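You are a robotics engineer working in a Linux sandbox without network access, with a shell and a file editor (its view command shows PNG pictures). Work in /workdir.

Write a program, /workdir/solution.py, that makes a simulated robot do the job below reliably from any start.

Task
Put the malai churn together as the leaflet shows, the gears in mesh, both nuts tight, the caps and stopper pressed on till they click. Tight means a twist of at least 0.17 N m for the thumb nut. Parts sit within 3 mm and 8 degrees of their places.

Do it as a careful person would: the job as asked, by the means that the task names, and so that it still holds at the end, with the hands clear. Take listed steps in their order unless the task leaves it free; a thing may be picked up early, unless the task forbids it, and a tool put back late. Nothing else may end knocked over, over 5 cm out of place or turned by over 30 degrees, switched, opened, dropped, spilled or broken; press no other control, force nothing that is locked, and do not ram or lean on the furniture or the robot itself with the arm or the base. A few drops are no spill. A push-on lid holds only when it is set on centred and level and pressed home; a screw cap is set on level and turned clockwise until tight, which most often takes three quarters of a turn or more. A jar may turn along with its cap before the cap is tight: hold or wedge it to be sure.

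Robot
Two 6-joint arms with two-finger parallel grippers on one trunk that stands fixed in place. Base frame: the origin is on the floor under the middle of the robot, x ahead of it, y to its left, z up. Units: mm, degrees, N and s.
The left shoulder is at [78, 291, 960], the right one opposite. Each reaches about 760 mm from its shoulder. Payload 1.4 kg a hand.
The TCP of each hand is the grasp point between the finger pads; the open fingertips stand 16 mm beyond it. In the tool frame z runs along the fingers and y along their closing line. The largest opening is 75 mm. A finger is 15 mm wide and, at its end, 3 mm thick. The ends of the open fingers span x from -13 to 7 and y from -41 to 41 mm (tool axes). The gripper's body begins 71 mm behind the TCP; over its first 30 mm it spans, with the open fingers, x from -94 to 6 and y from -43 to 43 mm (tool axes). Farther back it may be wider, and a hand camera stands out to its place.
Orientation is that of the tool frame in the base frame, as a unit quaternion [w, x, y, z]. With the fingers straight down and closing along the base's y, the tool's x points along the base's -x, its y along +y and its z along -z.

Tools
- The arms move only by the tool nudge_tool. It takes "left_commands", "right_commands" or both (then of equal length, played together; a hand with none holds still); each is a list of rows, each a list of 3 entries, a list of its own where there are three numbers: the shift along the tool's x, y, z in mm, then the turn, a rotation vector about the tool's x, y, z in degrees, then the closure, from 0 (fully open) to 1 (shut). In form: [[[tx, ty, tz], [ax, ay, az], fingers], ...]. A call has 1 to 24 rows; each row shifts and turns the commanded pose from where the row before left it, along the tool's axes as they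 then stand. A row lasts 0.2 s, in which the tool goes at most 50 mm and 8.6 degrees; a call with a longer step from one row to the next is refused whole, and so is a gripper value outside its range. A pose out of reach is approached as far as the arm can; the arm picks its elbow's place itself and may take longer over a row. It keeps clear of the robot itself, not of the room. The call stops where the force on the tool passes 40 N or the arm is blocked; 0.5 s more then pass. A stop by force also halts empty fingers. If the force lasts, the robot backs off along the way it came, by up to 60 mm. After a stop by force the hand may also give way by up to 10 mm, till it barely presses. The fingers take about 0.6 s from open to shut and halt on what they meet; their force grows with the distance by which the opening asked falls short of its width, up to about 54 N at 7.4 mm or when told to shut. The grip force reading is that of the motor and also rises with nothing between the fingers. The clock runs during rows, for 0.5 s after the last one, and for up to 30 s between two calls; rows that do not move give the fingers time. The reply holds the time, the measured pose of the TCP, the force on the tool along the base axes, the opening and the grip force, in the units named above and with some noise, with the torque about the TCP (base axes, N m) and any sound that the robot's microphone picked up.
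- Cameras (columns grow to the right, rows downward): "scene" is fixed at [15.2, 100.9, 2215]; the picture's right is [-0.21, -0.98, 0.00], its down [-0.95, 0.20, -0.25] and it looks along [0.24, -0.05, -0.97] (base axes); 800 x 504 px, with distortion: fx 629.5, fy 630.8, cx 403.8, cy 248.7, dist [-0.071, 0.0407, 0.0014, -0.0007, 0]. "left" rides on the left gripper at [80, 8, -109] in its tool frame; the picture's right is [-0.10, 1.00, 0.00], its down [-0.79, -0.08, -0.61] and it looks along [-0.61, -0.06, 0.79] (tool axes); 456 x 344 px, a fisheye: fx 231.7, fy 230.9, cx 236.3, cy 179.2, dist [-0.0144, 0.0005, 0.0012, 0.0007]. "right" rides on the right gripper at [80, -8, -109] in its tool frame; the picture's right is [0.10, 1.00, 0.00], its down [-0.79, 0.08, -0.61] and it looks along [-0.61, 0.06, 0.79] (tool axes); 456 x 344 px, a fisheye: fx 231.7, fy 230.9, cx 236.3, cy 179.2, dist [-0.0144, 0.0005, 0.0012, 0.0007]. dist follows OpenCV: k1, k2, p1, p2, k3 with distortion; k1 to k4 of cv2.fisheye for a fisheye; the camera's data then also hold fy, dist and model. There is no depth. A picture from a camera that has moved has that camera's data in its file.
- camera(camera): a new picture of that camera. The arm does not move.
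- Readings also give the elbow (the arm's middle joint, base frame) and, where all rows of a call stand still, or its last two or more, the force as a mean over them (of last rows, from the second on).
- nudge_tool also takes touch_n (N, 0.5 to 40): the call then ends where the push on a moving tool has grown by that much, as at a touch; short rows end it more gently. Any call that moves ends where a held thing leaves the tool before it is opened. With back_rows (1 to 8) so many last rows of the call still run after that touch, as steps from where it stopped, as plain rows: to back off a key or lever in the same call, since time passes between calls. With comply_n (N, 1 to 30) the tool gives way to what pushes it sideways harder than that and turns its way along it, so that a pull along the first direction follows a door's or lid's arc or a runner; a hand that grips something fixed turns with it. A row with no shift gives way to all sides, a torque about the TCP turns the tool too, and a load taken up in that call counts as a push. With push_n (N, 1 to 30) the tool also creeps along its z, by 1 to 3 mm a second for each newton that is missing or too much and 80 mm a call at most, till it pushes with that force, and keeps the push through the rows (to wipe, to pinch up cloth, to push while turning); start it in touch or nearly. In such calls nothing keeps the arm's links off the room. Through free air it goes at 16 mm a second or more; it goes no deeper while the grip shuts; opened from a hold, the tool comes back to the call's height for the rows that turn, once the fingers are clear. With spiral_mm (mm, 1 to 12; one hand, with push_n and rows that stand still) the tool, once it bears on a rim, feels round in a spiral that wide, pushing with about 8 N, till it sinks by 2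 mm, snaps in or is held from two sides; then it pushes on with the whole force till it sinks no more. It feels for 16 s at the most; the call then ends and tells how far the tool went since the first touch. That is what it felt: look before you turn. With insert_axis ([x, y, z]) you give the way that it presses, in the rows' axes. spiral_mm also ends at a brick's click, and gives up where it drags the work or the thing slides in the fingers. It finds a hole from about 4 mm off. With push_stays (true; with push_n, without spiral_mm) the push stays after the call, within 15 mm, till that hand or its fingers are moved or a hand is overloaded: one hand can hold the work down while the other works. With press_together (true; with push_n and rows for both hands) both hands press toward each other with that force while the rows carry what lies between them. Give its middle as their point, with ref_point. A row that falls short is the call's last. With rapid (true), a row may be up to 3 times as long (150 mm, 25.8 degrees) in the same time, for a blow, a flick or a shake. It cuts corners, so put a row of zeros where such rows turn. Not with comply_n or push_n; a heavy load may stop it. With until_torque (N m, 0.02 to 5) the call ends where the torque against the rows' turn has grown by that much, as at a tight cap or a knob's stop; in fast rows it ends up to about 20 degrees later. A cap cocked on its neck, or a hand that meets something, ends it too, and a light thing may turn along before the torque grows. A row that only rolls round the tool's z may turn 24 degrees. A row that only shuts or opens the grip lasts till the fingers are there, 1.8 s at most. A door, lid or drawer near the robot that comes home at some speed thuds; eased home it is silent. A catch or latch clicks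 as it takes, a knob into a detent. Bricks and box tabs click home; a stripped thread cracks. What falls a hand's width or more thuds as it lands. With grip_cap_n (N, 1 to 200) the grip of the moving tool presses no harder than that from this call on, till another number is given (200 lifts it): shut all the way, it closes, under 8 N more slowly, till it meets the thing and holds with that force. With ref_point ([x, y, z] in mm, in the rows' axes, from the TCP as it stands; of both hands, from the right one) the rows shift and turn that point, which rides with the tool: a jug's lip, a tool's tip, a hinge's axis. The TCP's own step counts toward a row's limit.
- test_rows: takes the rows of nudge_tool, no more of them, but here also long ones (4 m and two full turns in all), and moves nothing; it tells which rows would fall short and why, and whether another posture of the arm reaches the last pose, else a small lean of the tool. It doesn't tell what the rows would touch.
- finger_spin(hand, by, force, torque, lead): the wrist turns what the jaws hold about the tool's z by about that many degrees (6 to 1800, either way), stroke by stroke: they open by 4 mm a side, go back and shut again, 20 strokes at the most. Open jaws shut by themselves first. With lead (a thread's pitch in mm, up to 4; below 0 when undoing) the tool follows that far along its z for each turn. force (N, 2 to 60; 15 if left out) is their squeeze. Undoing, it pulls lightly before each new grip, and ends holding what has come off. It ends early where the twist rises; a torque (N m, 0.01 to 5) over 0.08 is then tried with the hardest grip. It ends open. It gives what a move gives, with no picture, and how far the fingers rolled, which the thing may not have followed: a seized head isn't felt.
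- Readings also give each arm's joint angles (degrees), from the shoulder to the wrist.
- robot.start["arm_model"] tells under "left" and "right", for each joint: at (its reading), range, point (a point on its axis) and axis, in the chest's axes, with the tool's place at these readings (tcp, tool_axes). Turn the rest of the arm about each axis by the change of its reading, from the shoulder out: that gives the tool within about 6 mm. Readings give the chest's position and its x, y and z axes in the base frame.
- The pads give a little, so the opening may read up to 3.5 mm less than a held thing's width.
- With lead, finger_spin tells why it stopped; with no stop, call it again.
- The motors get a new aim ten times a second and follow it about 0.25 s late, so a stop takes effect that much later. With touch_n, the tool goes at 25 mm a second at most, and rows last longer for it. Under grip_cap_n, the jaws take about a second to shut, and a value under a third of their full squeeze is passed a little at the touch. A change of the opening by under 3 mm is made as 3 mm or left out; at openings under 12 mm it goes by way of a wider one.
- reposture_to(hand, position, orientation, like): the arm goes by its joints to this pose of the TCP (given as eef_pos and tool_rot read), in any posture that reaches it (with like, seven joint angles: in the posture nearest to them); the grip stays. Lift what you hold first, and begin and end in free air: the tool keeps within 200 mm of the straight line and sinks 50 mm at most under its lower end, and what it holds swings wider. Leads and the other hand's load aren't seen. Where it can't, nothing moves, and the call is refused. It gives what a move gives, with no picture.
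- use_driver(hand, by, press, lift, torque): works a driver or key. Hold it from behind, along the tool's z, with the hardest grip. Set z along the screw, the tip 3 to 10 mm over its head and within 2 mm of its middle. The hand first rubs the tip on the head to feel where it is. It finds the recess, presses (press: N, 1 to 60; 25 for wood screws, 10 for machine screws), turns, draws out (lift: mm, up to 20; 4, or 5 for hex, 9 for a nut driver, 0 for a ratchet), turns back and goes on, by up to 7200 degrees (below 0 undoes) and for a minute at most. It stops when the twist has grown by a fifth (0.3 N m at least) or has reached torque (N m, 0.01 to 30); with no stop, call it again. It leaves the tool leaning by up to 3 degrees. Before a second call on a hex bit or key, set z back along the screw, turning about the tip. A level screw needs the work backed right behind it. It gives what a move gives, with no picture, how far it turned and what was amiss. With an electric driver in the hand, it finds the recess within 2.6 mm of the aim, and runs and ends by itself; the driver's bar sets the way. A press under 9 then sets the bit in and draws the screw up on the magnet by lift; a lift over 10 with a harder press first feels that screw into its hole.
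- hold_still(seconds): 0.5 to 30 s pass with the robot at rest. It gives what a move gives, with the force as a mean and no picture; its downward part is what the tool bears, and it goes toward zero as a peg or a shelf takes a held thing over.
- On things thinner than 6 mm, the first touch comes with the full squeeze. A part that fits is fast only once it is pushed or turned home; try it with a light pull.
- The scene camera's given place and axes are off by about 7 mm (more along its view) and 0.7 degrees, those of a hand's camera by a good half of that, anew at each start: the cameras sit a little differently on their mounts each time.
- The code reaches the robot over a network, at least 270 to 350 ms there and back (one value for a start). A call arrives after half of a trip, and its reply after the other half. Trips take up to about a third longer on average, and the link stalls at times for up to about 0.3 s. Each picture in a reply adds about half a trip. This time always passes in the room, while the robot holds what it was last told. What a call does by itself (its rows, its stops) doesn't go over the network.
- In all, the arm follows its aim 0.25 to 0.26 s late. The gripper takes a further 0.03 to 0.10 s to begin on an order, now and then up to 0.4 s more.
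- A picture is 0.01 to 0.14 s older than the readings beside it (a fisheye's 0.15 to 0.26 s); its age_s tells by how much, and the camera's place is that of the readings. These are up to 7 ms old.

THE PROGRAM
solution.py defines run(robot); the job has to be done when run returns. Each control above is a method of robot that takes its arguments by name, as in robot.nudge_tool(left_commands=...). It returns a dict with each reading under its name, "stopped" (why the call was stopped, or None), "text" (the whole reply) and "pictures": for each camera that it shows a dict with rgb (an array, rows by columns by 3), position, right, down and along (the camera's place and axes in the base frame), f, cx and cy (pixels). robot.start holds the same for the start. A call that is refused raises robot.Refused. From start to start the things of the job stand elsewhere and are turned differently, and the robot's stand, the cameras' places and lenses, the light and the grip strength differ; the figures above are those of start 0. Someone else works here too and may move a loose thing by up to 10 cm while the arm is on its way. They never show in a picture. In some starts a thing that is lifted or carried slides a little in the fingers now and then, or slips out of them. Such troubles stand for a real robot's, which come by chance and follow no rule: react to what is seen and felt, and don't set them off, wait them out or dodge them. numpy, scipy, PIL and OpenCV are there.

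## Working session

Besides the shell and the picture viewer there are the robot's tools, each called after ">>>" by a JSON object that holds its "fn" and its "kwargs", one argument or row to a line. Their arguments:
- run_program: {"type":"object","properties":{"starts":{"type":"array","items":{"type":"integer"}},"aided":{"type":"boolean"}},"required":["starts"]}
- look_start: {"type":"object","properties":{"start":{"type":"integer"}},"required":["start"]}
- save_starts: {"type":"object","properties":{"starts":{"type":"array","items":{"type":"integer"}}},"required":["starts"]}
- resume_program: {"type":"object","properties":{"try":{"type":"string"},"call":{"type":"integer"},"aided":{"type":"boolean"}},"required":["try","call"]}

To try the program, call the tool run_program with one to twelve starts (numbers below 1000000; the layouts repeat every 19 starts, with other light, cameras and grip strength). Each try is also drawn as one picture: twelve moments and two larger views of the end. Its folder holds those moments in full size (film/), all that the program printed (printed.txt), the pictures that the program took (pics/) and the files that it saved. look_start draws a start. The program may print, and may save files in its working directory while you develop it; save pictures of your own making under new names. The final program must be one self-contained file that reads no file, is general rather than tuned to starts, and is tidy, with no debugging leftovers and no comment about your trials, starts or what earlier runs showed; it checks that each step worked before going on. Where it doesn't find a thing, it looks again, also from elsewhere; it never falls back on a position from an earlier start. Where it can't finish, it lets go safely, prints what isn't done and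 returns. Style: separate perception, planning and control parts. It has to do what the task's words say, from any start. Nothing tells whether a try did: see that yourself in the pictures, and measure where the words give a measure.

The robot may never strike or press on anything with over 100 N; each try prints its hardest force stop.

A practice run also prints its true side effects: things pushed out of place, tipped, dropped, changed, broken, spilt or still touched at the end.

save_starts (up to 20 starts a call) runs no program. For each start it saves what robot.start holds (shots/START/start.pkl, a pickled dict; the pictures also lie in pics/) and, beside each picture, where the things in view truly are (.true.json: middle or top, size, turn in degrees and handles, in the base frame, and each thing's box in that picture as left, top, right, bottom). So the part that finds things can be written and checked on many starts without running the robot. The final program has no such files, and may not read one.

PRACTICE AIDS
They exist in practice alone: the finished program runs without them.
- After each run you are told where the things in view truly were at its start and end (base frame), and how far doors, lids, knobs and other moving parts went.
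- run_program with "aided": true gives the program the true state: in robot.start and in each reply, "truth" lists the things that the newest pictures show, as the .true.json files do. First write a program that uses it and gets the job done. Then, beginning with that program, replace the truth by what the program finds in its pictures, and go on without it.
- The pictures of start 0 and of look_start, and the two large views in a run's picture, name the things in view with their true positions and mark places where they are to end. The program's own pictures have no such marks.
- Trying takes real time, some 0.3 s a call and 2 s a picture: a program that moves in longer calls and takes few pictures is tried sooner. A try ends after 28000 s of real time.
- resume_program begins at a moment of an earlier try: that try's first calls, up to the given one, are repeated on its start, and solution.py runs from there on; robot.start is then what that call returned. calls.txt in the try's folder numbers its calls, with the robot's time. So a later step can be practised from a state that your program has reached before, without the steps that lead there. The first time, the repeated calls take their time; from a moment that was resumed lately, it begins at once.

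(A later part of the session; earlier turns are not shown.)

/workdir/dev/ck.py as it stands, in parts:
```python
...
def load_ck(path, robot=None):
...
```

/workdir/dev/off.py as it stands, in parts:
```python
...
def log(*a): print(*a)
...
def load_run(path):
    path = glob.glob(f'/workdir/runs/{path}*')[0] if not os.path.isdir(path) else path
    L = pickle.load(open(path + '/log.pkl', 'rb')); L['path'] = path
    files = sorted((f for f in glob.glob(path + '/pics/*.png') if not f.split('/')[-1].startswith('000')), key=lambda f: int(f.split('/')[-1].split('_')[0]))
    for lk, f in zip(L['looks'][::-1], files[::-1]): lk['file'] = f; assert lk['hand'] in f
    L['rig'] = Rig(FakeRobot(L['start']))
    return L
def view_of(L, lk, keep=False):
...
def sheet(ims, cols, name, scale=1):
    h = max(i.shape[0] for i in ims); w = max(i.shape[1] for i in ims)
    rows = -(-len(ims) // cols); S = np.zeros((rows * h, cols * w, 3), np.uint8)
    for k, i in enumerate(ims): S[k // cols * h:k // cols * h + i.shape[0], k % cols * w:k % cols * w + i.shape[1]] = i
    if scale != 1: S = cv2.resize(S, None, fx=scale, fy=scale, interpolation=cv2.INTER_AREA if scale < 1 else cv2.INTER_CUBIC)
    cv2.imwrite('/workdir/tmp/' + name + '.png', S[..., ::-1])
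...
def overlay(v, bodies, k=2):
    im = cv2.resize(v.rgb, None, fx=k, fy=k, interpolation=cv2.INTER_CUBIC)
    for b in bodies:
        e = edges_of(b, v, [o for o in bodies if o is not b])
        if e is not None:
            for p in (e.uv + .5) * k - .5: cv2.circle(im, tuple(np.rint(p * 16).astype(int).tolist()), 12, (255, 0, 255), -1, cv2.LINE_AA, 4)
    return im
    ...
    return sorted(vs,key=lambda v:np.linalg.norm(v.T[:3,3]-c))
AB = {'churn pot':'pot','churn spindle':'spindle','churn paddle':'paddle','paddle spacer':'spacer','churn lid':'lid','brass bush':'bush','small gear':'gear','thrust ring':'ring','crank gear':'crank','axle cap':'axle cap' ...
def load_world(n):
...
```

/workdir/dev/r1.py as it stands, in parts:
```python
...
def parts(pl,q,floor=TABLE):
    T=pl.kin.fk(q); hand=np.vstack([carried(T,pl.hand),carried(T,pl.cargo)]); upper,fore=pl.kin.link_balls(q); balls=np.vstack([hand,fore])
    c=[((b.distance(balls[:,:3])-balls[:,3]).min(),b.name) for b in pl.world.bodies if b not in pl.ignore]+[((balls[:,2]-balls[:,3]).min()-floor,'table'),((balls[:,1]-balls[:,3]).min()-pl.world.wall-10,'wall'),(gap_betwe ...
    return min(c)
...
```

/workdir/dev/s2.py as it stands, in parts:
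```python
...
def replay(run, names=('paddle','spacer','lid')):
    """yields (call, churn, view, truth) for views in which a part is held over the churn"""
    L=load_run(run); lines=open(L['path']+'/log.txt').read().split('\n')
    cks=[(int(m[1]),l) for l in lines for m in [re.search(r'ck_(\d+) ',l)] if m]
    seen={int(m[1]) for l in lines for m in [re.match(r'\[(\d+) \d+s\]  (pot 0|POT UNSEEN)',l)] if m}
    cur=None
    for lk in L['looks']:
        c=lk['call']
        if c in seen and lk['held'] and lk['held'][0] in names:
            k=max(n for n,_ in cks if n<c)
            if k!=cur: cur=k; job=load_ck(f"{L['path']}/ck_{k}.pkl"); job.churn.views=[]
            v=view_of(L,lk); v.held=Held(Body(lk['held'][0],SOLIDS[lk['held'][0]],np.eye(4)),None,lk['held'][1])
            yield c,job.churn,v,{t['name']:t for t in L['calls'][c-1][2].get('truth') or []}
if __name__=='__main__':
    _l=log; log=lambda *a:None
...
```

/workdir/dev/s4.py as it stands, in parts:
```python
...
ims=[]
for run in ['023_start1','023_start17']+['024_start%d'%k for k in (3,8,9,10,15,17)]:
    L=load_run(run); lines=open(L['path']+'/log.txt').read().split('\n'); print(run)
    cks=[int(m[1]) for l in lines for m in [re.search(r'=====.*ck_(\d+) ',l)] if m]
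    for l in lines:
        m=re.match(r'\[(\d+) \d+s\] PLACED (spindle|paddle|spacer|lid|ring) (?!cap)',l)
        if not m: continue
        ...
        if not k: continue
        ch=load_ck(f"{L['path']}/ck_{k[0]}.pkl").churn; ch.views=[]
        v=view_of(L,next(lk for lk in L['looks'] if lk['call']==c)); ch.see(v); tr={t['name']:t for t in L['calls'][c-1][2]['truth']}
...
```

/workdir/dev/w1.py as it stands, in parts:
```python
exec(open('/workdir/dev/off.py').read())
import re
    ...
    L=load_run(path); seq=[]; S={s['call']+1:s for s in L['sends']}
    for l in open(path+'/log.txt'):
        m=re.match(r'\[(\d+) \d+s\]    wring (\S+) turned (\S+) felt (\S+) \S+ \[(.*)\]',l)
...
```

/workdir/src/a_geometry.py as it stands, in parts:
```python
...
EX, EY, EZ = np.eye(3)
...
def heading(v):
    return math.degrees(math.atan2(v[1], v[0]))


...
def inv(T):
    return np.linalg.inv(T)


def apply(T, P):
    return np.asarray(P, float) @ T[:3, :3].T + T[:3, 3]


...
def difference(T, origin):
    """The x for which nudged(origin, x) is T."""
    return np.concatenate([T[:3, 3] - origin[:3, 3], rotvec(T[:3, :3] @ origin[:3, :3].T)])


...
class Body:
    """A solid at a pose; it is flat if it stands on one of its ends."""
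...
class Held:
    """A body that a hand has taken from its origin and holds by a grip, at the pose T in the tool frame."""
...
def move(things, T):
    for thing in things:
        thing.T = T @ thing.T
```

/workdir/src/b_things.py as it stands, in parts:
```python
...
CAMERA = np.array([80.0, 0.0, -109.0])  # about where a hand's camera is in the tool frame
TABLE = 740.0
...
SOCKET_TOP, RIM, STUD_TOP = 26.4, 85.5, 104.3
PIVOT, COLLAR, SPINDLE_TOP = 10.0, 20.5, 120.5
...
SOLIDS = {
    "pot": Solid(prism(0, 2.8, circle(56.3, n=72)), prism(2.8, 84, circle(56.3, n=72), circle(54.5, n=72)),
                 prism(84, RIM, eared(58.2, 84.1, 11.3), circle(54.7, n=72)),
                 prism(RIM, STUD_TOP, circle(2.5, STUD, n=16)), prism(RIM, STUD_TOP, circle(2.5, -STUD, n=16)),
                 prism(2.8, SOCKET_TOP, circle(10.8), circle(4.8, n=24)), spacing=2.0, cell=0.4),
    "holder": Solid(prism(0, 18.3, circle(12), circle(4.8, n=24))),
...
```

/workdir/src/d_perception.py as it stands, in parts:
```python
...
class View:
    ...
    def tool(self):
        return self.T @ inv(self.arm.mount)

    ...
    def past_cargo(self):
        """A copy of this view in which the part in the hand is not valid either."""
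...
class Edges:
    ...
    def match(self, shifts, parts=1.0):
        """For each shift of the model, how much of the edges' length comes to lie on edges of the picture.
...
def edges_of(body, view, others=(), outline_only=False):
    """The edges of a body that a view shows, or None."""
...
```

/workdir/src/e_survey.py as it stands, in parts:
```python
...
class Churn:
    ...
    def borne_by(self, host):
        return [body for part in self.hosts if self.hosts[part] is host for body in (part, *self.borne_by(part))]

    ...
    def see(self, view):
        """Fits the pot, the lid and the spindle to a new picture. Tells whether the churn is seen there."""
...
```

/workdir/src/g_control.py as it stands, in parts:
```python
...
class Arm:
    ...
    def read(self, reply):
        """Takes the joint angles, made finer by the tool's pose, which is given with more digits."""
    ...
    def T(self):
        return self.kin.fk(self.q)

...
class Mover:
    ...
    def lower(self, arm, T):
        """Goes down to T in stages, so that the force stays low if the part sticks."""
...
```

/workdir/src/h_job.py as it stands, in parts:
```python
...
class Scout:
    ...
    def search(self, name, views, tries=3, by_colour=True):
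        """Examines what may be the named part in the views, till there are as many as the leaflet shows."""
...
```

```bash
cd /workdir; cat > dev/s5.py <<'EOF'
exec(open('/workdir/dev/off.py').read())
import re
def replay(run):
    """yields (call, churn, view, truth, held) for all views that the churn was fitted to"""
    L=load_run(run); lines=open(L['path']+'/log.txt').read().split('\n')
    cks=[int(m[1]) for l in lines for m in [re.search(r'=====.*ck_(\d+) ',l)] if m]
    seen={int(m[1]) for l in lines for m in [re.match(r'\[(\d+) \d+s\]  (pot 0|POT UNSEEN)',l)] if m}
    placed={int(m[1]) for l in lines for m in [re.match(r'\[(\d+) \d+s\] PLACED',l)] if m}
    cur=None; ch=None
    for lk in L['looks']:
        c=lk['call']
        if c not in seen: continue
        if c in placed:
            k=[n for n in cks if n>=c]
            if not k: return
            old=ch; ch=load_ck(f"{L['path']}/ck_{k[0]}.pkl").churn; ch.views=[]
            if old and old['spindle']:
                move([ch['spindle']]+ch.borne_by(ch['spindle']), ch['pot'].T@inv(old['pot'].T)@old['spindle'].T@inv(ch['spindle'].T)) if abs(difference(ch['pot'].T,old['pot'].T)[5])<20 else None
        if ch is None: continue
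        v=view_of(L,lk)
        if lk['held']: v.held=Held(Body(lk['held'][0],SOLIDS[lk['held'][0]],np.eye(4)),None,lk['held'][1])
        yield c,ch,v.past_cargo(),{t['name']:t for t in L['calls'][c-1][2].get('truth') or []},lk['held'] and lk['held'][0]
if __name__=='__main__':
    out=[]; log=lambda *a:out.append(a)
    for run in sys.argv[1:]:
        print(run)
        for c,ch,v,tr,held in replay(run):
            if ch['bush']: break
            out.clear(); t0=time.time(); ok=ch.see(v); sp=ch['spindle']; pot=ch['pot']
            d=(np.array(tr['churn spindle']['centre'])-tr['churn pot']['centre'])[:2]*2.2 if 'churn spindle' in tr and 'churn pot' in tr else None
            top=(apply(sp.T,EZ*SPINDLE_TOP)-apply(pot.T,EZ*126))[:2]
            print(' ',c,held or '-',ok,[a[0] for a in out if 'pot' in a[0].lower()],'potxy',pot.T[:2,3],'top',top,'true',d,tr.get('churn spindle',{}).get('tilt'),'%.1fs'%(time.time()-t0))
EOF
python3 dev/s5.py 024_start17 024_start10 > tmp/o1.txt & python3 dev/s5.py 024_start3 024_start8 > tmp/o2.txt; wait; cat tmp/o1.txt tmp/o2.txt | cut -c1-170
```

```text
024_start17
  192 - True [' pot 0.73'] potxy [287.13  51.99] top [-0.2  -0.96] true [-2.2  0. ] 0 0.1s
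  209 paddle True [' pot 0.73'] potxy [287.88  52.1 ] top [-0.24 -1.08] true [-2.2  0. ] 0 0.1s
  212 paddle True [' pot 0.73'] potxy [288.74  51.7 ] top [-0.13 -1.16] true [-2.2  0. ] 0 0.1s
  215 paddle True [' pot 0.71'] potxy [289.3   51.14] top [-0.09 -1.12] true [-2.2  0. ] 0 0.1s
  224 - True [' pot 0.76'] potxy [288.4   52.62] top [-0.19 -0.69] true [0. 0.] 0 0.1s
  238 spacer True [' pot 0.72'] potxy [288.59  51.73] top [-0.23 -0.71] true [0. 0.] 0 0.1s
  241 spacer True [' pot 0.73'] potxy [288.74  51.58] top [-0.29 -0.77] true [0. 0.] 0 0.1s
  243 spacer True [' pot 0.71'] potxy [288.86  51.12] top [-0.27 -0.77] true [0. 0.] 0 0.1s
  251 - True [' pot 0.74'] potxy [288.71  52.12] top [-4.92  3.27] true [-4.4  4.4] 3 0.1s
  290 paddle True [' pot 0.72'] potxy [288.07  51.3 ] top [-4.89  3.2 ] true [-4.4  4.4] 3 0.1s
  293 paddle True [' pot 0.73'] potxy [288.68  50.73] top [-4.94  3.12] true [-4.4  4.4] 3 0.1s
  297 paddle True [' pot 0.74'] potxy [288.75  50.58] top [-5.    3.05] true [-4.4  4.4] 3 0.1s
  299 paddle True [' pot 0.72'] potxy [288.99  50.69] top [-4.97  3.07] true [-4.4  4.4] 3 0.1s
  311 paddle True [' pot 0.72'] potxy [288.65  50.59] top [-4.85  3.23] true [-6.6  2.2] 3 0.1s
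  314 paddle True [' pot 0.72'] potxy [288.39  50.28] top [-4.83  4.06] true [-6.6  2.2] 3 0.1s
  317 paddle True [' pot 0.73'] potxy [288.44  49.93] top [-4.9   4.05] true [-6.6  2.2] 3 0.1s
  328 paddle True [' pot 0.73'] potxy [288.19  50.59] top [-4.88  3.99] true [-6.6  2.2] 3 0.1s
  331 paddle True [' pot 0.71'] potxy [288.78  50.47] top [-4.93  3.89] true [-6.6  2.2] 3 0.1s
  333 paddle True [' pot 0.74'] potxy [288.58  50.64] top [-4.79  3.83] true [-6.6  2.2] 3 0.1s
  373 paddle True [' pot 0.74'] potxy [288.62  51.09] top [-4.83  3.74] true [-6.6  0. ] 3 0.1s
  376 paddle True [' pot 0.75'] potxy [287.95  50.17] top [-4.92  3.24] true [-6.6  0. ] 3 0.1s
  380 paddle True [' pot 0.74'] potxy [288.29  50.14] top [-5.01  3.3 ] true [-6.6  0. ] 3 0.1s
  392 paddle True [' pot 0.73'] potxy [288.76  50.61] top [-4.95  3.29] true [-6.6  0. ] 3 0.1s
  395 paddle True [' pot 0.73'] potxy [288.65  50.91] top [-4.85  3.38] true [-6.6  0. ] 3 0.1s
  397 paddle True [' pot 0.73'] potxy [289.06  51.1 ] top [-4.91  3.3 ] true [-6.6  0. ] 3 0.1s
  408 paddle True [' pot 0.74'] potxy [288.27  51.02] top [-4.68  3.12] true [-6.6  0. ] 3 0.1s
  411 paddle True [' pot 0.73'] potxy [288.25  50.95] top [-4.95  3.85] true [-6.6  0. ] 3 0.1s
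  413 paddle True [' pot 0.73'] potxy [288.47  50.65] top [-5.07  3.84] true [-6.6  0. ] 3 0.1s
  415 paddle True [' pot 0.73'] potxy [288.36  50.45] top [-5.    3.59] true [-6.6  0. ] 3 0.1s
  455 paddle True [' pot 0.74'] potxy [288.56  50.85] top [-4.97  3.64] true [-6.6  0. ] 3 0.1s
  458 paddle True [' pot 0.73'] potxy [288.13  50.63] top [-4.99  3.79] true [-6.6  0. ] 3 0.1s
  461 paddle True [' pot 0.72'] potxy [287.63  50.19] top [-4.79  3.41] true [-6.6  0. ] 3 0.1s
  473 paddle True [' pot 0.74'] potxy [288.28  50.81] top [-4.83  3.31] true [-6.6  0. ] 3 0.1s
  476 paddle True [' pot 0.72'] potxy [288.3   50.67] top [-4.87  3.37] true [-6.6  0. ] 3 0.1s
  479 paddle True [' pot 0.74'] potxy [288.69  50.3 ] top [-4.95  3.31] true [-6.6  0. ] 3 0.1s
  481 paddle True [' pot 0.74'] potxy [288.55  50.49] top [-4.9  3.2] true [-6.6  0. ] 3 0.1s
  486 paddle True [' pot 0.73'] potxy [288.22  50.72] top [-4.95  3.13] true [-6.6  0. ] 3 0.1s
  497 paddle True [' pot 0.75'] potxy [288.37  50.78] top [-4.91  3.24] true [-6.6  0. ] 3 0.1s
  500 paddle True [' pot 0.72'] potxy [288.45  50.66] top [-4.87  3.32] true [-6.6  0. ] 3 0.1s
  506 paddle True [' pot 0.74'] potxy [288.83  50.8 ] top [-4.97  3.2 ] true [-6.6  0. ] 3 0.1s
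  546 paddle True [' pot 0.74'] potxy [288.27  51.67] top [-4.8   3.01] true [-6.6  0. ] 3 0.1s
  549 paddle True [' pot 0.75'] potxy [288.26  51.16] top [-4.77  3.11] true [-6.6  0. ] 3 0.1s
  551 paddle True [' pot 0.75'] potxy [288.68  50.63] top [-4.93  3.24] true [-6.6  0. ] 3 0.1s
  563 paddle True [' pot 0.75'] potxy [288.51  50.89] top [-4.86  3.06] true [-6.6  0. ] 3 0.1s
  566 paddle True [' pot 0.75'] potxy [287.98  51.25] top [-4.92  3.15] true [-6.6  0. ] 3 0.1s
  568 paddle True [' pot 0.75'] potxy [288.49  50.86] top [-5.    3.12] true [-6.6  0. ] 3 0.1s
  579 paddle True [' pot 0.75'] potxy [288.65  50.99] top [-4.9  3. ] true [-6.6  0. ] 3 0.1s
  582 paddle True [' pot 0.74'] potxy [288.54  51.11] top [-4.99  3.25] true [-6.6  0. ] 3 0.1s
  585 paddle True [' pot 0.75'] potxy [288.49  50.78] top [-5.08  3.31] true [-6.6  0. ] 3 0.1s
024_start10
  195 - True [' pot 0.75'] potxy [326.48   9.79] top [-0.66 -0.58] true [0. 0.] 0 0.1s
  235 paddle True [' pot 0.70'] potxy [325.28  10.89] top [-0.6  -0.63] true [0. 0.] 0 0.1s
  238 paddle True [' pot 0.70'] potxy [325.29  10.75] top [-0.63 -0.6 ] true [0. 0.] 0 0.1s
  242 paddle True [' pot 0.69'] potxy [326.1   11.06] top [-0.61 -0.6 ] true [0. 0.] 0 0.1s
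  245 paddle True [' pot 0.69'] potxy [326.03  10.85] top [-0.5  -0.77] true [0. 0.] 0 0.1s
  253 paddle True [' pot 0.70'] potxy [325.75  10.69] top [-0.47 -0.79] true [0. 0.] 0 0.1s
  255 paddle True [' pot 0.69'] potxy [326.09  10.52] top [-0.47 -0.69] true [0. 0.] 0 0.1s
  265 - True [' pot 0.71'] potxy [325.65  11.68] top [-0.67  0.91] true [0. 0.] 0 0.1s
  307 spacer True [' pot 0.73'] potxy [325.9   12.25] top [-0.55  0.87] true [0. 0.] 0 0.1s
  310 spacer True [' pot 0.73'] potxy [326.7   12.49] top [-0.56  0.89] true [0. 0.] 0 0.1s
  313 spacer True [' pot 0.72'] potxy [326.71  11.79] top [-0.55  0.9 ] true [0. 0.] 0 0.1s
  321 - True [' pot 0.74'] potxy [326.41  12.44] top [0.05 1.72] true [2.2 2.2] 1 0.1s
  368 paddle True [' pot 0.72'] potxy [325.68  10.36] top [0.26 1.56] true [2.2 2.2] 1 0.1s
  371 paddle True [' pot 0.71'] potxy [325.38   9.79] top [0.25 1.49] true [2.2 2.2] 1 0.1s
  379 - True [' pot 0.70'] potxy [325.78  10.21] top [-0.04 -1.06] true [2.2 0. ] 0 0.1s
  393 lid False [' pot sought 0.00 0.06', ' POT UNSEEN 0.00'] potxy [325.78  10.21] top [-0.04 -1.06] true [2.2 0. ] 0 0.1s
  396 lid False [' pot sought 0.00 0.07', ' POT UNSEEN 0.00'] potxy [325.78  10.21] top [-0.04 -1.06] true [2.2 0. ] 0 0.1s
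  400 lid False [' pot sought 0.00 0.09', ' POT UNSEEN 0.00'] potxy [325.78  10.21] top [-0.04 -1.06] true [2.2 0. ] 0 0.1s
  402 lid False [' pot sought 0.00 0.11', ' POT UNSEEN 0.00'] potxy [325.78  10.21] top [-0.04 -1.06] true [2.2 0. ] 0 0.1s
  404 lid False [' pot sought 0.00 0.08', ' POT UNSEEN 0.00'] potxy [325.78  10.21] top [-0.04 -1.06] true [2.2 0. ] 0 0.1s
  408 lid False [' pot sought 0.00 0.06', ' POT UNSEEN 0.00'] potxy [325.78  10.21] top [-0.04 -1.06] true [2.2 0. ] 0 0.1s
  415 lid False [' pot sought 0.00 0.07', ' POT UNSEEN 0.00'] potxy [325.78  10.21] top [-0.04 -1.06] true [2.2 0. ] 0 0.1s
  423 lid False [' pot sought 0.00 0.09', ' POT UNSEEN 0.00'] potxy [325.78  10.21] top [-0.04 -1.06] true [2.2 0. ] 0 0.1s
  435 lid False [' pot sought 0.00 0.07', ' POT UNSEEN 0.00'] potxy [325.78  10.21] top [-0.04 -1.06] true [ 2.2 -4.4] 2 0.1s
  438 lid False [' pot sought 0.00 0.08', ' POT UNSEEN 0.00'] potxy [325.78  10.21] top [-0.04 -1.06] true [ 2.2 -4.4] 2 0.1s
  446 lid False [' pot sought 0.00 0.11', ' POT UNSEEN 0.00'] potxy [325.78  10.21] top [-0.04 -1.06] true [ 2.2 -4.4] 2 0.1s
  450 lid False [' pot sought 0.00 0.07', ' POT UNSEEN 0.00'] potxy [325.78  10.21] top [-0.04 -1.06] true [0. 0.] 0 0.1s
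  452 lid False [' pot sought 0.00 0.08', ' POT UNSEEN 0.00'] potxy [325.78  10.21] top [-0.04 -1.06] true [0. 0.] 0 0.1s
  460 lid False [' pot sought 0.08 0.05', ' POT UNSEEN 0.08'] potxy [325.78  10.21] top [-0.04 -1.06] true [2.2 0. ] 0 0.1s
  468 lid False [' pot sought 0.18 0.08', ' POT UNSEEN 0.18'] potxy [325.78  10.21] top [-0.04 -1.06] true [2.2 0. ] 0 0.1s
  475 lid False [' pot sought 0.07 0.08', ' POT UNSEEN 0.07'] potxy [325.78  10.21] top [-0.04 -1.06] true [2.2 2.2] 0 0.1s
  486 lid False [' pot sought 0.00 0.08', ' POT UNSEEN 0.00'] potxy [325.78  10.21] top [-0.04 -1.06] true [0. 0.] 0 0.1s
  489 lid False [' pot sought 0.00 0.12', ' POT UNSEEN 0.00'] potxy [325.78  10.21] top [-0.04 -1.06] true [0. 0.] 0 0.1s
  492 lid False [' pot sought 0.00 0.07', ' POT UNSEEN 0.00'] potxy [325.78  10.21] top [-0.04 -1.06] true [0. 0.] 0 0.1s
  496 lid False [' pot sought 0.00 0.06', ' POT UNSEEN 0.00'] potxy [325.78  10.21] top [-0.04 -1.06] true [-2.2  2.2] 0 0.1s
  504 lid False [' pot sought 0.00 0.08', ' POT UNSEEN 0.00'] potxy [325.78  10.21] top [-0.04 -1.06] true [0. 0.] 0 0.1s
  511 lid False [' pot sought 0.00 0.05', ' POT UNSEEN 0.00'] potxy [325.78  10.21] top [-0.04 -1.06] true [0.  2.2] 1 0.1s
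  514 lid False [' pot sought 0.00 0.06', ' POT UNSEEN 0.00'] potxy [325.78  10.21] top [-0.04 -1.06] true [0. 0.] 0 0.1s
  518 lid False [' pot sought 0.00 0.07', ' POT UNSEEN 0.00'] potxy [325.78  10.21] top [-0.04 -1.06] true [0. 0.] 0 0.1s
  556 lid False [' pot sought 0.00 0.21', ' POT UNSEEN 0.00'] potxy [325.78  10.21] top [-0.04 -1.06] true [-2.2  0. ] 0 0.1s
  559 lid False [' pot sought 0.00 0.23', ' POT UNSEEN 0.00'] potxy [325.78  10.21] top [-0.04 -1.06] true [-2.2  0. ] 0 0.1s
  564 lid False [' pot sought 0.00 0.14', ' POT UNSEEN 0.00'] potxy [325.78  10.21] top [-0.04 -1.06] true [-2.2  0. ] 0 0.1s
  568 lid False [' pot sought 0.00 0.12', ' POT UNSEEN 0.00'] potxy [325.78  10.21] top [-0.04 -1.06] true [-2.2  0. ] 0 0.1s
  570 lid False [' pot sought 0.00 0.13', ' POT UNSEEN 0.00'] potxy [325.78  10.21] top [-0.04 -1.06] true [-2.2  0. ] 0 0.1s
  573 lid False [' pot sought 0.00 0.12', ' POT UNSEEN 0.00'] potxy [325.78  10.21] top [-0.04 -1.06] true [-2.2  0. ] 0 0.1s
  578 lid False [' pot sought 0.00 0.12', ' POT UNSEEN 0.00'] potxy [325.78  10.21] top [-0.04 -1.06] true [-2.2  0. ] 0 0.1s
  581 lid False [' pot sought 0.00 0.08', ' POT UNSEEN 0.00'] potxy [325.78  10.21] top [-0.04 -1.06] true [-2.2  0. ] 0 0.1s
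  589 lid False [' pot sought 0.00 0.11', ' POT UNSEEN 0.00'] potxy [325.78  10.21] top [-0.04 -1.06] true [-2.2  0. ] 0 0.1s
  596 - True [' pot 0.64'] potxy [326.75  11.18] top [-0.16  0.3 ] true [0. 0.] 0 0.1s
  614 ring True [' pot 0.67'] potxy [327.62  13.35] top [0.02 0.31] true [0. 0.] 0 0.1s
  617 ring True [' pot 0.66'] potxy [327.61  12.63] top [0.04 0.32] true [0. 0.] 0 0.2s
  623 - True [' pot 0.69'] potxy [327.41  13.22] top [0.78 0.83] true [0. 0.] 0 0.1s
  636 bush True [' pot 0.67'] potxy [326.61  13.25] top [0.71 0.78] true [0. 0.] 0 0.1s
  639 bush True [' pot 0.64'] potxy [326.69  13.06] top [0.77 0.78] true [0. 0.] 0 0.2s
  641 bush True [' pot 0.65'] potxy [327.12  13.29] top [0.91 0.88] true [0. 0.] 0 0.2s
  645 bush True [' pot 0.57'] potxy [326.72  13.02] top [1.18 1.19] true [-2.2  0. ] 0 0.2s
  653 bush True [' pot 0.58'] potxy [326.31  13.24] top [1.05 1.08] true [0. 0.] 0 0.2s
024_start3
  186 - True [' pot 0.70'] potxy [346.91  58.6 ] top [-0.52 -0.05] true [0.  2.2] 0 0.1s
  224 paddle True [' pot 0.68'] potxy [346.24  59.07] top [-0.5  -0.04] true [0.  2.2] 0 0.1s
  227 paddle True [' pot 0.69'] potxy [346.66  58.5 ] top [-0.53 -0.04] true [0.  2.2] 0 0.1s
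  230 paddle True [' pot 0.69'] potxy [346.21  58.58] top [-0.58 -0.07] true [0.  2.2] 0 0.1s
  239 - True [' pot 0.69'] potxy [345.88  59.31] top [ 0.17 -0.36] true [0. 0.] 0 0.1s
  252 spacer True [' pot 0.74'] potxy [346.2   61.24] top [ 0.11 -0.28] true [0. 0.] 0 0.1s
  255 spacer True [' pot 0.72'] potxy [346.54  61.05] top [ 0.02 -0.27] true [0. 0.] 0 0.1s
  258 spacer True [' pot 0.73'] potxy [346.65  60.93] top [-0.   -0.37] true [0. 0.] 0 0.1s
  266 - True [' pot 0.75'] potxy [345.93  60.11] top [-2.85  5.14] true [-2.2  6.6] 3 0.1s
  316 paddle True [' pot 0.68'] potxy [346.6   58.98] top [-2.73  4.81] true [-2.2  6.6] 3 0.1s
  319 paddle True [' pot 0.69'] potxy [346.98  58.28] top [-2.72  4.8 ] true [-2.2  6.6] 3 0.1s
  325 paddle True [' pot 0.69'] potxy [347.16  58.52] top [-2.82  5.14] true [-2.2  6.6] 3 0.1s
  337 paddle True [' pot 0.69'] potxy [347.07  58.71] top [-2.99  5.17] true [-6.6 -2.2] 3 0.1s
  340 paddle True [' pot 0.69'] potxy [347.53  58.36] top [-2.98  5.15] true [-6.6 -2.2] 3 0.1s
  343 paddle True [' pot 0.67'] potxy [347.53  58.71] top [-2.83  5.08] true [-6.6 -2.2] 3 0.1s
  345 paddle True [' pot 0.68'] potxy [347.63  58.69] top [-2.83  5.07] true [-6.6 -2.2] 3 0.1s
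  347 paddle True [' pot 0.69'] potxy [347.37  58.84] top [-2.84  5.04] true [-6.6 -2.2] 3 0.1s
  358 paddle True [' pot 0.68'] potxy [346.71  58.66] top [-3.04  5.02] true [-4.4 -2.2] 3 0.1s
  361 paddle True [' pot 0.68'] potxy [347.02  58.4 ] top [-3.14  5.27] true [-4.4 -2.2] 3 0.1s
  364 paddle True [' pot 0.67'] potxy [346.75  58.54] top [-3.1   5.56] true [-4.4 -2.2] 3 0.1s
  401 paddle True [' pot 0.68'] potxy [347.43  59.67] top [-3.18  5.5 ] true [-4.4 -2.2] 3 0.1s
  404 paddle True [' pot 0.66'] potxy [347.6   59.11] top [-3.26  5.32] true [-4.4 -2.2] 3 0.1s
  407 paddle True [' pot 0.67'] potxy [347.63  59.29] top [-3.27  5.38] true [-4.4 -2.2] 3 0.1s
  419 paddle True [' pot 0.69'] potxy [347.33  59.57] top [-3.16  5.13] true [-4.4 -4.4] 3 0.1s
  422 paddle True [' pot 0.66'] potxy [347.69  59.02] top [-3.    5.03] true [-4.4 -4.4] 3 0.1s
  424 paddle True [' pot 0.65'] potxy [347.81  59.08] top [-2.94  5.16] true [-4.4 -4.4] 3 0.1s
  435 paddle True [' pot 0.67'] potxy [347.25  59.53] top [-3.05  5.06] true [-2.2 -4.4] 3 0.1s
  438 paddle True [' pot 0.66'] potxy [347.51  59.48] top [-3.1  5.1] true [-2.2 -4.4] 3 0.1s
  442 paddle True [' pot 0.66'] potxy [347.85  59.66] top [-2.76  5.06] true [-2.2 -4.4] 3 0.1s
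  481 paddle True [' pot 0.69'] potxy [346.05  58.83] top [-2.69  4.98] true [0.  2.2] 0 0.1s
  484 paddle True [' pot 0.67'] potxy [345.71  58.26] top [-2.78  4.96] true [0.  2.2] 0 0.1s
  487 paddle True [' pot 0.69'] potxy [345.97  58.29] top [-2.8  5. ] true [0.  2.2] 0 0.1s
  489 paddle True [' pot 0.68'] potxy [346.08  57.71] top [-2.84  5.06] true [0.  2.2] 0 0.1s
  497 - True [' pot 0.70'] potxy [345.24  58.25] top [ 0.09 -0.76] true [0. 0.] 0 0.1s
  509 lid False [' pot sought 0.08 0.19', ' POT UNSEEN 0.08'] potxy [345.24  58.25] top [ 0.09 -0.76] true [0. 0.] 0 0.1s
  512 lid True [' pot sought 0.24 0.51', ' pot 0.51'] potxy [348.21  59.13] top [ 0.14 -0.34] true [0. 0.] 0 0.2s
  514 lid True [' pot 0.52'] potxy [348.55  58.18] top [ 0.1  -0.73] true [0. 0.] 0 0.1s
  518 lid True [' pot sought 0.36 0.36', ' pot 0.36'] potxy [348.3   59.07] top [ 0.13 -0.34] true [0. 0.] 0 0.2s
  520 lid True [' pot 0.46'] potxy [348.58  58.68] top [ 0.13 -0.33] true [0. 0.] 0 0.1s
  526 - True [' pot 0.63'] potxy [347.88  59.13] top [-0.04  0.17] true [0. 0.] 0 0.1s
  542 ring True [' pot 0.47'] potxy [347.72  60.88] top [-0.14  0.19] true [0. 0.] 0 0.2s
  545 ring True [' pot 0.51'] potxy [347.12  61.2 ] top [-0.06  0.24] true [0. 0.] 0 0.2s
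  551 - True [' pot 0.54'] potxy [346.92  60.72] top [0.14 0.12] true [0. 0.] 0 0.1s
  563 bush True [' pot 0.55'] potxy [346.6   61.11] top [0.16 0.19] true [0. 0.] 0 0.2s
  566 bush True [' pot 0.49'] potxy [346.46  60.66] top [0.17 0.17] true [0. 0.] 0 0.2s
  570 bush True [' pot 0.50'] potxy [346.93  60.58] top [0.26 0.07] true [0.  2.2] 0 0.2s
  572 bush True [' pot 0.50'] potxy [346.79  60.72] top [0.69 0.1 ] true [0.  2.2] 0 0.2s
024_start8
  198 - True [' pot 0.72'] potxy [307.72  -6.16] top [-2.32 -0.54] true [0. 0.] 0 0.1s
  212 paddle True [' pot 0.69'] potxy [308.66  -5.61] top [-1.81 -0.51] true [0. 0.] 0 0.1s
  215 paddle True [' pot 0.67'] potxy [309.16  -6.13] top [-1.74 -0.65] true [0. 0.] 0 0.1s
  217 paddle True [' pot 0.67'] potxy [309.57  -6.19] top [-2.28 -0.61] true [0. 0.] 0 0.1s
  226 - True [' pot 0.70'] potxy [309.05  -6.06] top [ 0.09 -1.14] true [0. 0.] 0 0.1s
  264 spacer True [' pot 0.75'] potxy [308.82  -4.63] top [-0.08 -0.55] true [0. 0.] 0 0.1s
  267 spacer True [' pot 0.73'] potxy [309.42  -4.3 ] top [-0.08 -0.55] true [0. 0.] 0 0.1s
  269 spacer True [' pot 0.73'] potxy [310.07  -4.74] top [ 0.14 -1.09] true [0. 0.] 0 0.1s
  277 - True [' pot 0.76'] potxy [309.61  -3.82] top [ 0.03 -0.01] true [0. 0.] 0 0.1s
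  292 paddle True [' pot 0.71'] potxy [308.99  -6.29] top [ 0.15 -0.78] true [0. 0.] 0 0.1s
  295 paddle True [' pot 0.71'] potxy [309.33  -6.72] top [ 0.15 -0.9 ] true [0. 0.] 0 0.1s
  297 paddle True [' pot 0.72'] potxy [309.44  -7.17] top [ 0.01 -0.82] true [0. 0.] 0 0.1s
  299 paddle True [' pot 0.72'] potxy [309.43  -7.11] top [-0.09 -0.75] true [0. 0.] 0 0.1s
  307 - True [' pot 0.71'] potxy [309.23  -6.09] top [ 0.18 -0.46] true [0. 0.] 0 0.1s
  319 lid True [' pot 0.69'] potxy [311.84  -7.1 ] top [ 0.17 -0.47] true [0. 0.] 0 0.1s
  322 lid True [' pot 0.50'] potxy [311.36  -6.33] top [ 0.17 -0.47] true [0. 0.] 0 0.1s
  326 lid True [' pot sought 0.45 0.45', ' pot 0.45'] potxy [311.5   -5.91] top [ 0.17 -0.47] true [0. 0.] 0 0.2s
  331 lid True [' pot 0.52'] potxy [311.66  -6.32] top [ 0.17 -0.47] true [0. 0.] 0 0.1s
  338 - True [' pot 0.65'] potxy [311.21  -6.12] top [0.65 0.05] true [0. 0.] 0 0.1s
  354 ring True [' pot sought 0.34 0.47', ' pot 0.47'] potxy [309.63  -2.97] top [0.55 0.06] true [0. 0.] 0 0.2s
  357 ring True [' pot 0.46'] potxy [309.7   -2.53] top [0.54 0.07] true [0. 0.] 0 0.2s
  361 ring True [' pot 0.47'] potxy [309.63  -2.32] top [0.47 0.05] true [0. 0.] 0 0.2s
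  368 - True [' pot 0.52'] potxy [307.73  -4.59] top [0.98 0.19] true [0. 0.] 0 0.1s
  435 bush True [' pot 0.65'] potxy [307.86  -4.05] top [1.4  0.63] true [0. 0.] 0 0.2s
  438 bush True [' pot 0.61'] potxy [308.88  -3.64] top [1.44 0.64] true [0. 0.] 0 0.2s
  440 bush True [' pot 0.63'] potxy [308.82  -3.55] top [1.7  0.75] true [0. 0.] 0 0.2s
  444 bush True [' pot 0.59'] potxy [308.34  -3.51] top [ 1.03 -0.18] true [0. 0.] 1 0.2s
  452 bush True [' pot 0.59'] potxy [308.39  -3.78] top [ 1.07 -0.22] true [0.  2.2] 0 0.2s
  457 bush True [' pot 0.59'] potxy [307.82  -3.36] top [1.15 0.04] true [0. 0.] 0 0.2s
  460 bush True [' pot 0.59'] potxy [308.41  -4.29] top [1.49 1.16] true [0.  2.2] 0 0.2s
  467 bush True [' pot 0.59'] potxy [307.66  -3.63] top [1.51 1.  ] true [0. 0.] 0 0.2s
  479 bush True [' pot 0.66'] potxy [307.86  -4.16] top [1.27 0.71] true [0. 0.] 0 0.2s
  482 bush True [' pot 0.64'] potxy [307.55  -4.22] top [1.29 0.26] true [0. 0.] 0 0.2s
  486 bush True [' pot 0.59'] potxy [308.48  -4.1 ] top [1.16 0.03] true [-2.2  0. ] 1 0.2s
  491 bush True [' pot 0.60'] potxy [307.98  -3.92] top [ 1.15 -0.1 ] true [0.  2.2] 0 0.2s
  499 bush True [' pot 0.62'] potxy [307.53  -4.23] top [ 1.12 -0.13] true [0.  2.2] 1 0.2s
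```

```bash
cd /workdir; cat > dev/s6.py <<'EOF'
exec(open('/workdir/dev/s5.py').read().split("if __name__")[0])
out=[]; log=lambda *a:out.append(a); ims=[]
for run in ['023_start1']+['024_start%d'%k for k in (3,8,9,10,15)]:
    print(run); n=0
    for c,ch,v,tr,held in replay(run):
        if ch['lid']: break
        if held!='lid': continue
        out.clear(); ok=ch.see(v); pot=ch['pot']; cam=apply(inv(v.held.T),CAMERA); e=edges_of(pot,v,ch.parts[1:])
        print(' ',c,'cam',cam.round(),'%.0f'%np.hypot(*cam[:2]),'z %.0f'%((v.tool@v.held.T)[2,3]-TABLE-RIM),ok,[a[0] for a in out if 'pot' in a[0].lower()],'len',e and '%.0f'%e.shares.sum(),pot.T[:2,3],'%.1f'%heading(pot.T[:3,0]))
        if n in (0,2): ims.append(overlay(v,ch.parts,1))
        n+=1
        if n>5: break
sheet(ims,4,'a')
EOF
python3 dev/s6.py; ls tmp/w*.pkl
```

```text
023_start1
  392 cam [  0. -37. 140.] 37 z 67 False [' pot sought 0.00 0.04', ' POT UNSEEN 0.00'] len None [297.99 -13.76] 115.1
  395 cam [  0. -37. 141.] 37 z 48 False [' pot sought 0.00 0.06', ' POT UNSEEN 0.00'] len None [297.99 -13.76] 115.1
  398 cam [  0. -37. 141.] 37 z 47 False [' pot sought 0.00 0.05', ' POT UNSEEN 0.00'] len None [297.99 -13.76] 115.1
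  402 cam [  0. -37. 141.] 37 z 25 False [' pot sought 0.00 0.02', ' POT UNSEEN 0.00'] len None [297.99 -13.76] 115.1
  410 cam [  0. -37. 141.] 37 z 25 False [' pot sought 0.00 0.02', ' POT UNSEEN 0.00'] len None [297.99 -13.76] 115.1
  415 cam [  0. -37. 141.] 37 z 25 False [' pot sought 0.00 0.03', ' POT UNSEEN 0.00'] len None [297.99 -13.76] 115.1
024_start3
  509 cam [101.  17. 122.] 102 z 67 False [' pot sought 0.08 0.20', ' POT UNSEEN 0.08'] len 11 [345.34  58.22] 150.1
  512 cam [101.  17. 122.] 102 z 45 True [' pot sought 0.24 0.51', ' pot 0.51'] len 20 [348.22  59.13] 150.2
  514 cam [101.  17. 122.] 102 z 45 True [' pot 0.52'] len 38 [348.56  58.17] 149.5
  518 cam [101.  17. 122.] 102 z 24 True [' pot sought 0.36 0.36', ' pot 0.36'] len 16 [348.29  59.04] 150.3
  520 cam [100.  18. 122.] 102 z 24 True [' pot 0.47'] len 29 [348.58  58.67] 150.0
024_start8
  319 cam [101.  18. 121.] 102 z 67 True [' pot 0.69'] len 73 [311.87  -7.09] -29.1
  322 cam [100.  18. 121.] 102 z 47 True [' pot 0.50'] len 65 [311.36  -6.33] -29.0
  326 cam [100.  18. 121.] 102 z 24 True [' pot sought 0.45 0.45', ' pot 0.45'] len 27 [311.5   -5.91] -28.4
  331 cam [100.  18. 121.] 102 z 24 True [' pot 0.52'] len 40 [311.66  -6.32] -28.7
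024_start9
  399 cam [ 58. 100. 141.] 115 z 68 True [' pot 0.46'] len 252 [357.39   1.13] -42.8
  402 cam [ 58. 100. 142.] 115 z 47 True [' pot sought 0.42 0.42', ' pot 0.42'] len 238 [356.83   0.59] -42.2
  406 cam [ 58. 100. 142.] 115 z 47 True [' pot sought 0.38 0.38', ' pot 0.38'] len 231 [357.04   1.  ] -42.4
  408 cam [ 58. 100. 142.] 116 z 47 True [' pot sought 0.38 0.38', ' pot 0.38'] len 228 [356.95   0.64] -42.6
  410 cam [ 58. 100. 142.] 116 z 47 True [' pot sought 0.38 0.38', ' pot 0.38'] len 231 [357.15   0.46] -42.6
  418 cam [ 58. 100. 142.] 116 z 47 True [' pot sought 0.40 0.40', ' pot 0.40'] len 231 [357.07   0.8 ] -42.5
024_start10
  393 cam [-40. -26. 140.] 48 z 67 False [' pot sought 0.00 0.05', ' POT UNSEEN 0.00'] len None [325.8   10.14] -43.6
  396 cam [-40. -26. 140.] 48 z 46 False [' pot sought 0.00 0.07', ' POT UNSEEN 0.00'] len None [325.8   10.14] -43.6
  400 cam [-40. -25. 140.] 48 z 46 False [' pot sought 0.00 0.09', ' POT UNSEEN 0.00'] len None [325.8   10.14] -43.6
  402 cam [-40. -25. 140.] 48 z 46 False [' pot sought 0.00 0.08', ' POT UNSEEN 0.00'] len None [325.8   10.14] -43.6
  404 cam [-40. -25. 141.] 48 z 45 False [' pot sought 0.00 0.08', ' POT UNSEEN 0.00'] len None [325.8   10.14] -43.6
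  408 cam [-40. -25. 140.] 48 z 25 False [' pot sought 0.00 0.06', ' POT UNSEEN 0.00'] len None [325.8   10.14] -43.6
024_start15
  306 cam [ 67.  86. 141.] 109 z 68 True [' pot 0.50'] len 206 [308.85   3.16] -45.1
  309 cam [ 67.  86. 141.] 109 z 46 True [' pot sought 0.39 0.39', ' pot 0.39'] len 185 [308.82   3.25] -44.7
  317 cam [ 67.  86. 141.] 109 z 46 True [' pot 0.45'] len 207 [308.52   3.33] -44.8
  321 cam [ 67.  85. 141.] 109 z 22 True [' pot sought 0.38 0.38', ' pot 0.38'] len 135 [308.34   3.45] -44.5
  323 cam [ 67.  85. 141.] 109 z 22 True [' pot sought 0.40 0.37', ' pot 0.40'] len 141 [308.24   3.19] -44.5
tmp/w0.pkl
tmp/w1.pkl
tmp/w10.pkl
tmp/w11.pkl
tmp/w2.pkl
tmp/w3.pkl
tmp/w4.pkl
tmp/w5.pkl
tmp/w6.pkl
tmp/w7.pkl
tmp/w8.pkl
tmp/w9.pkl
```

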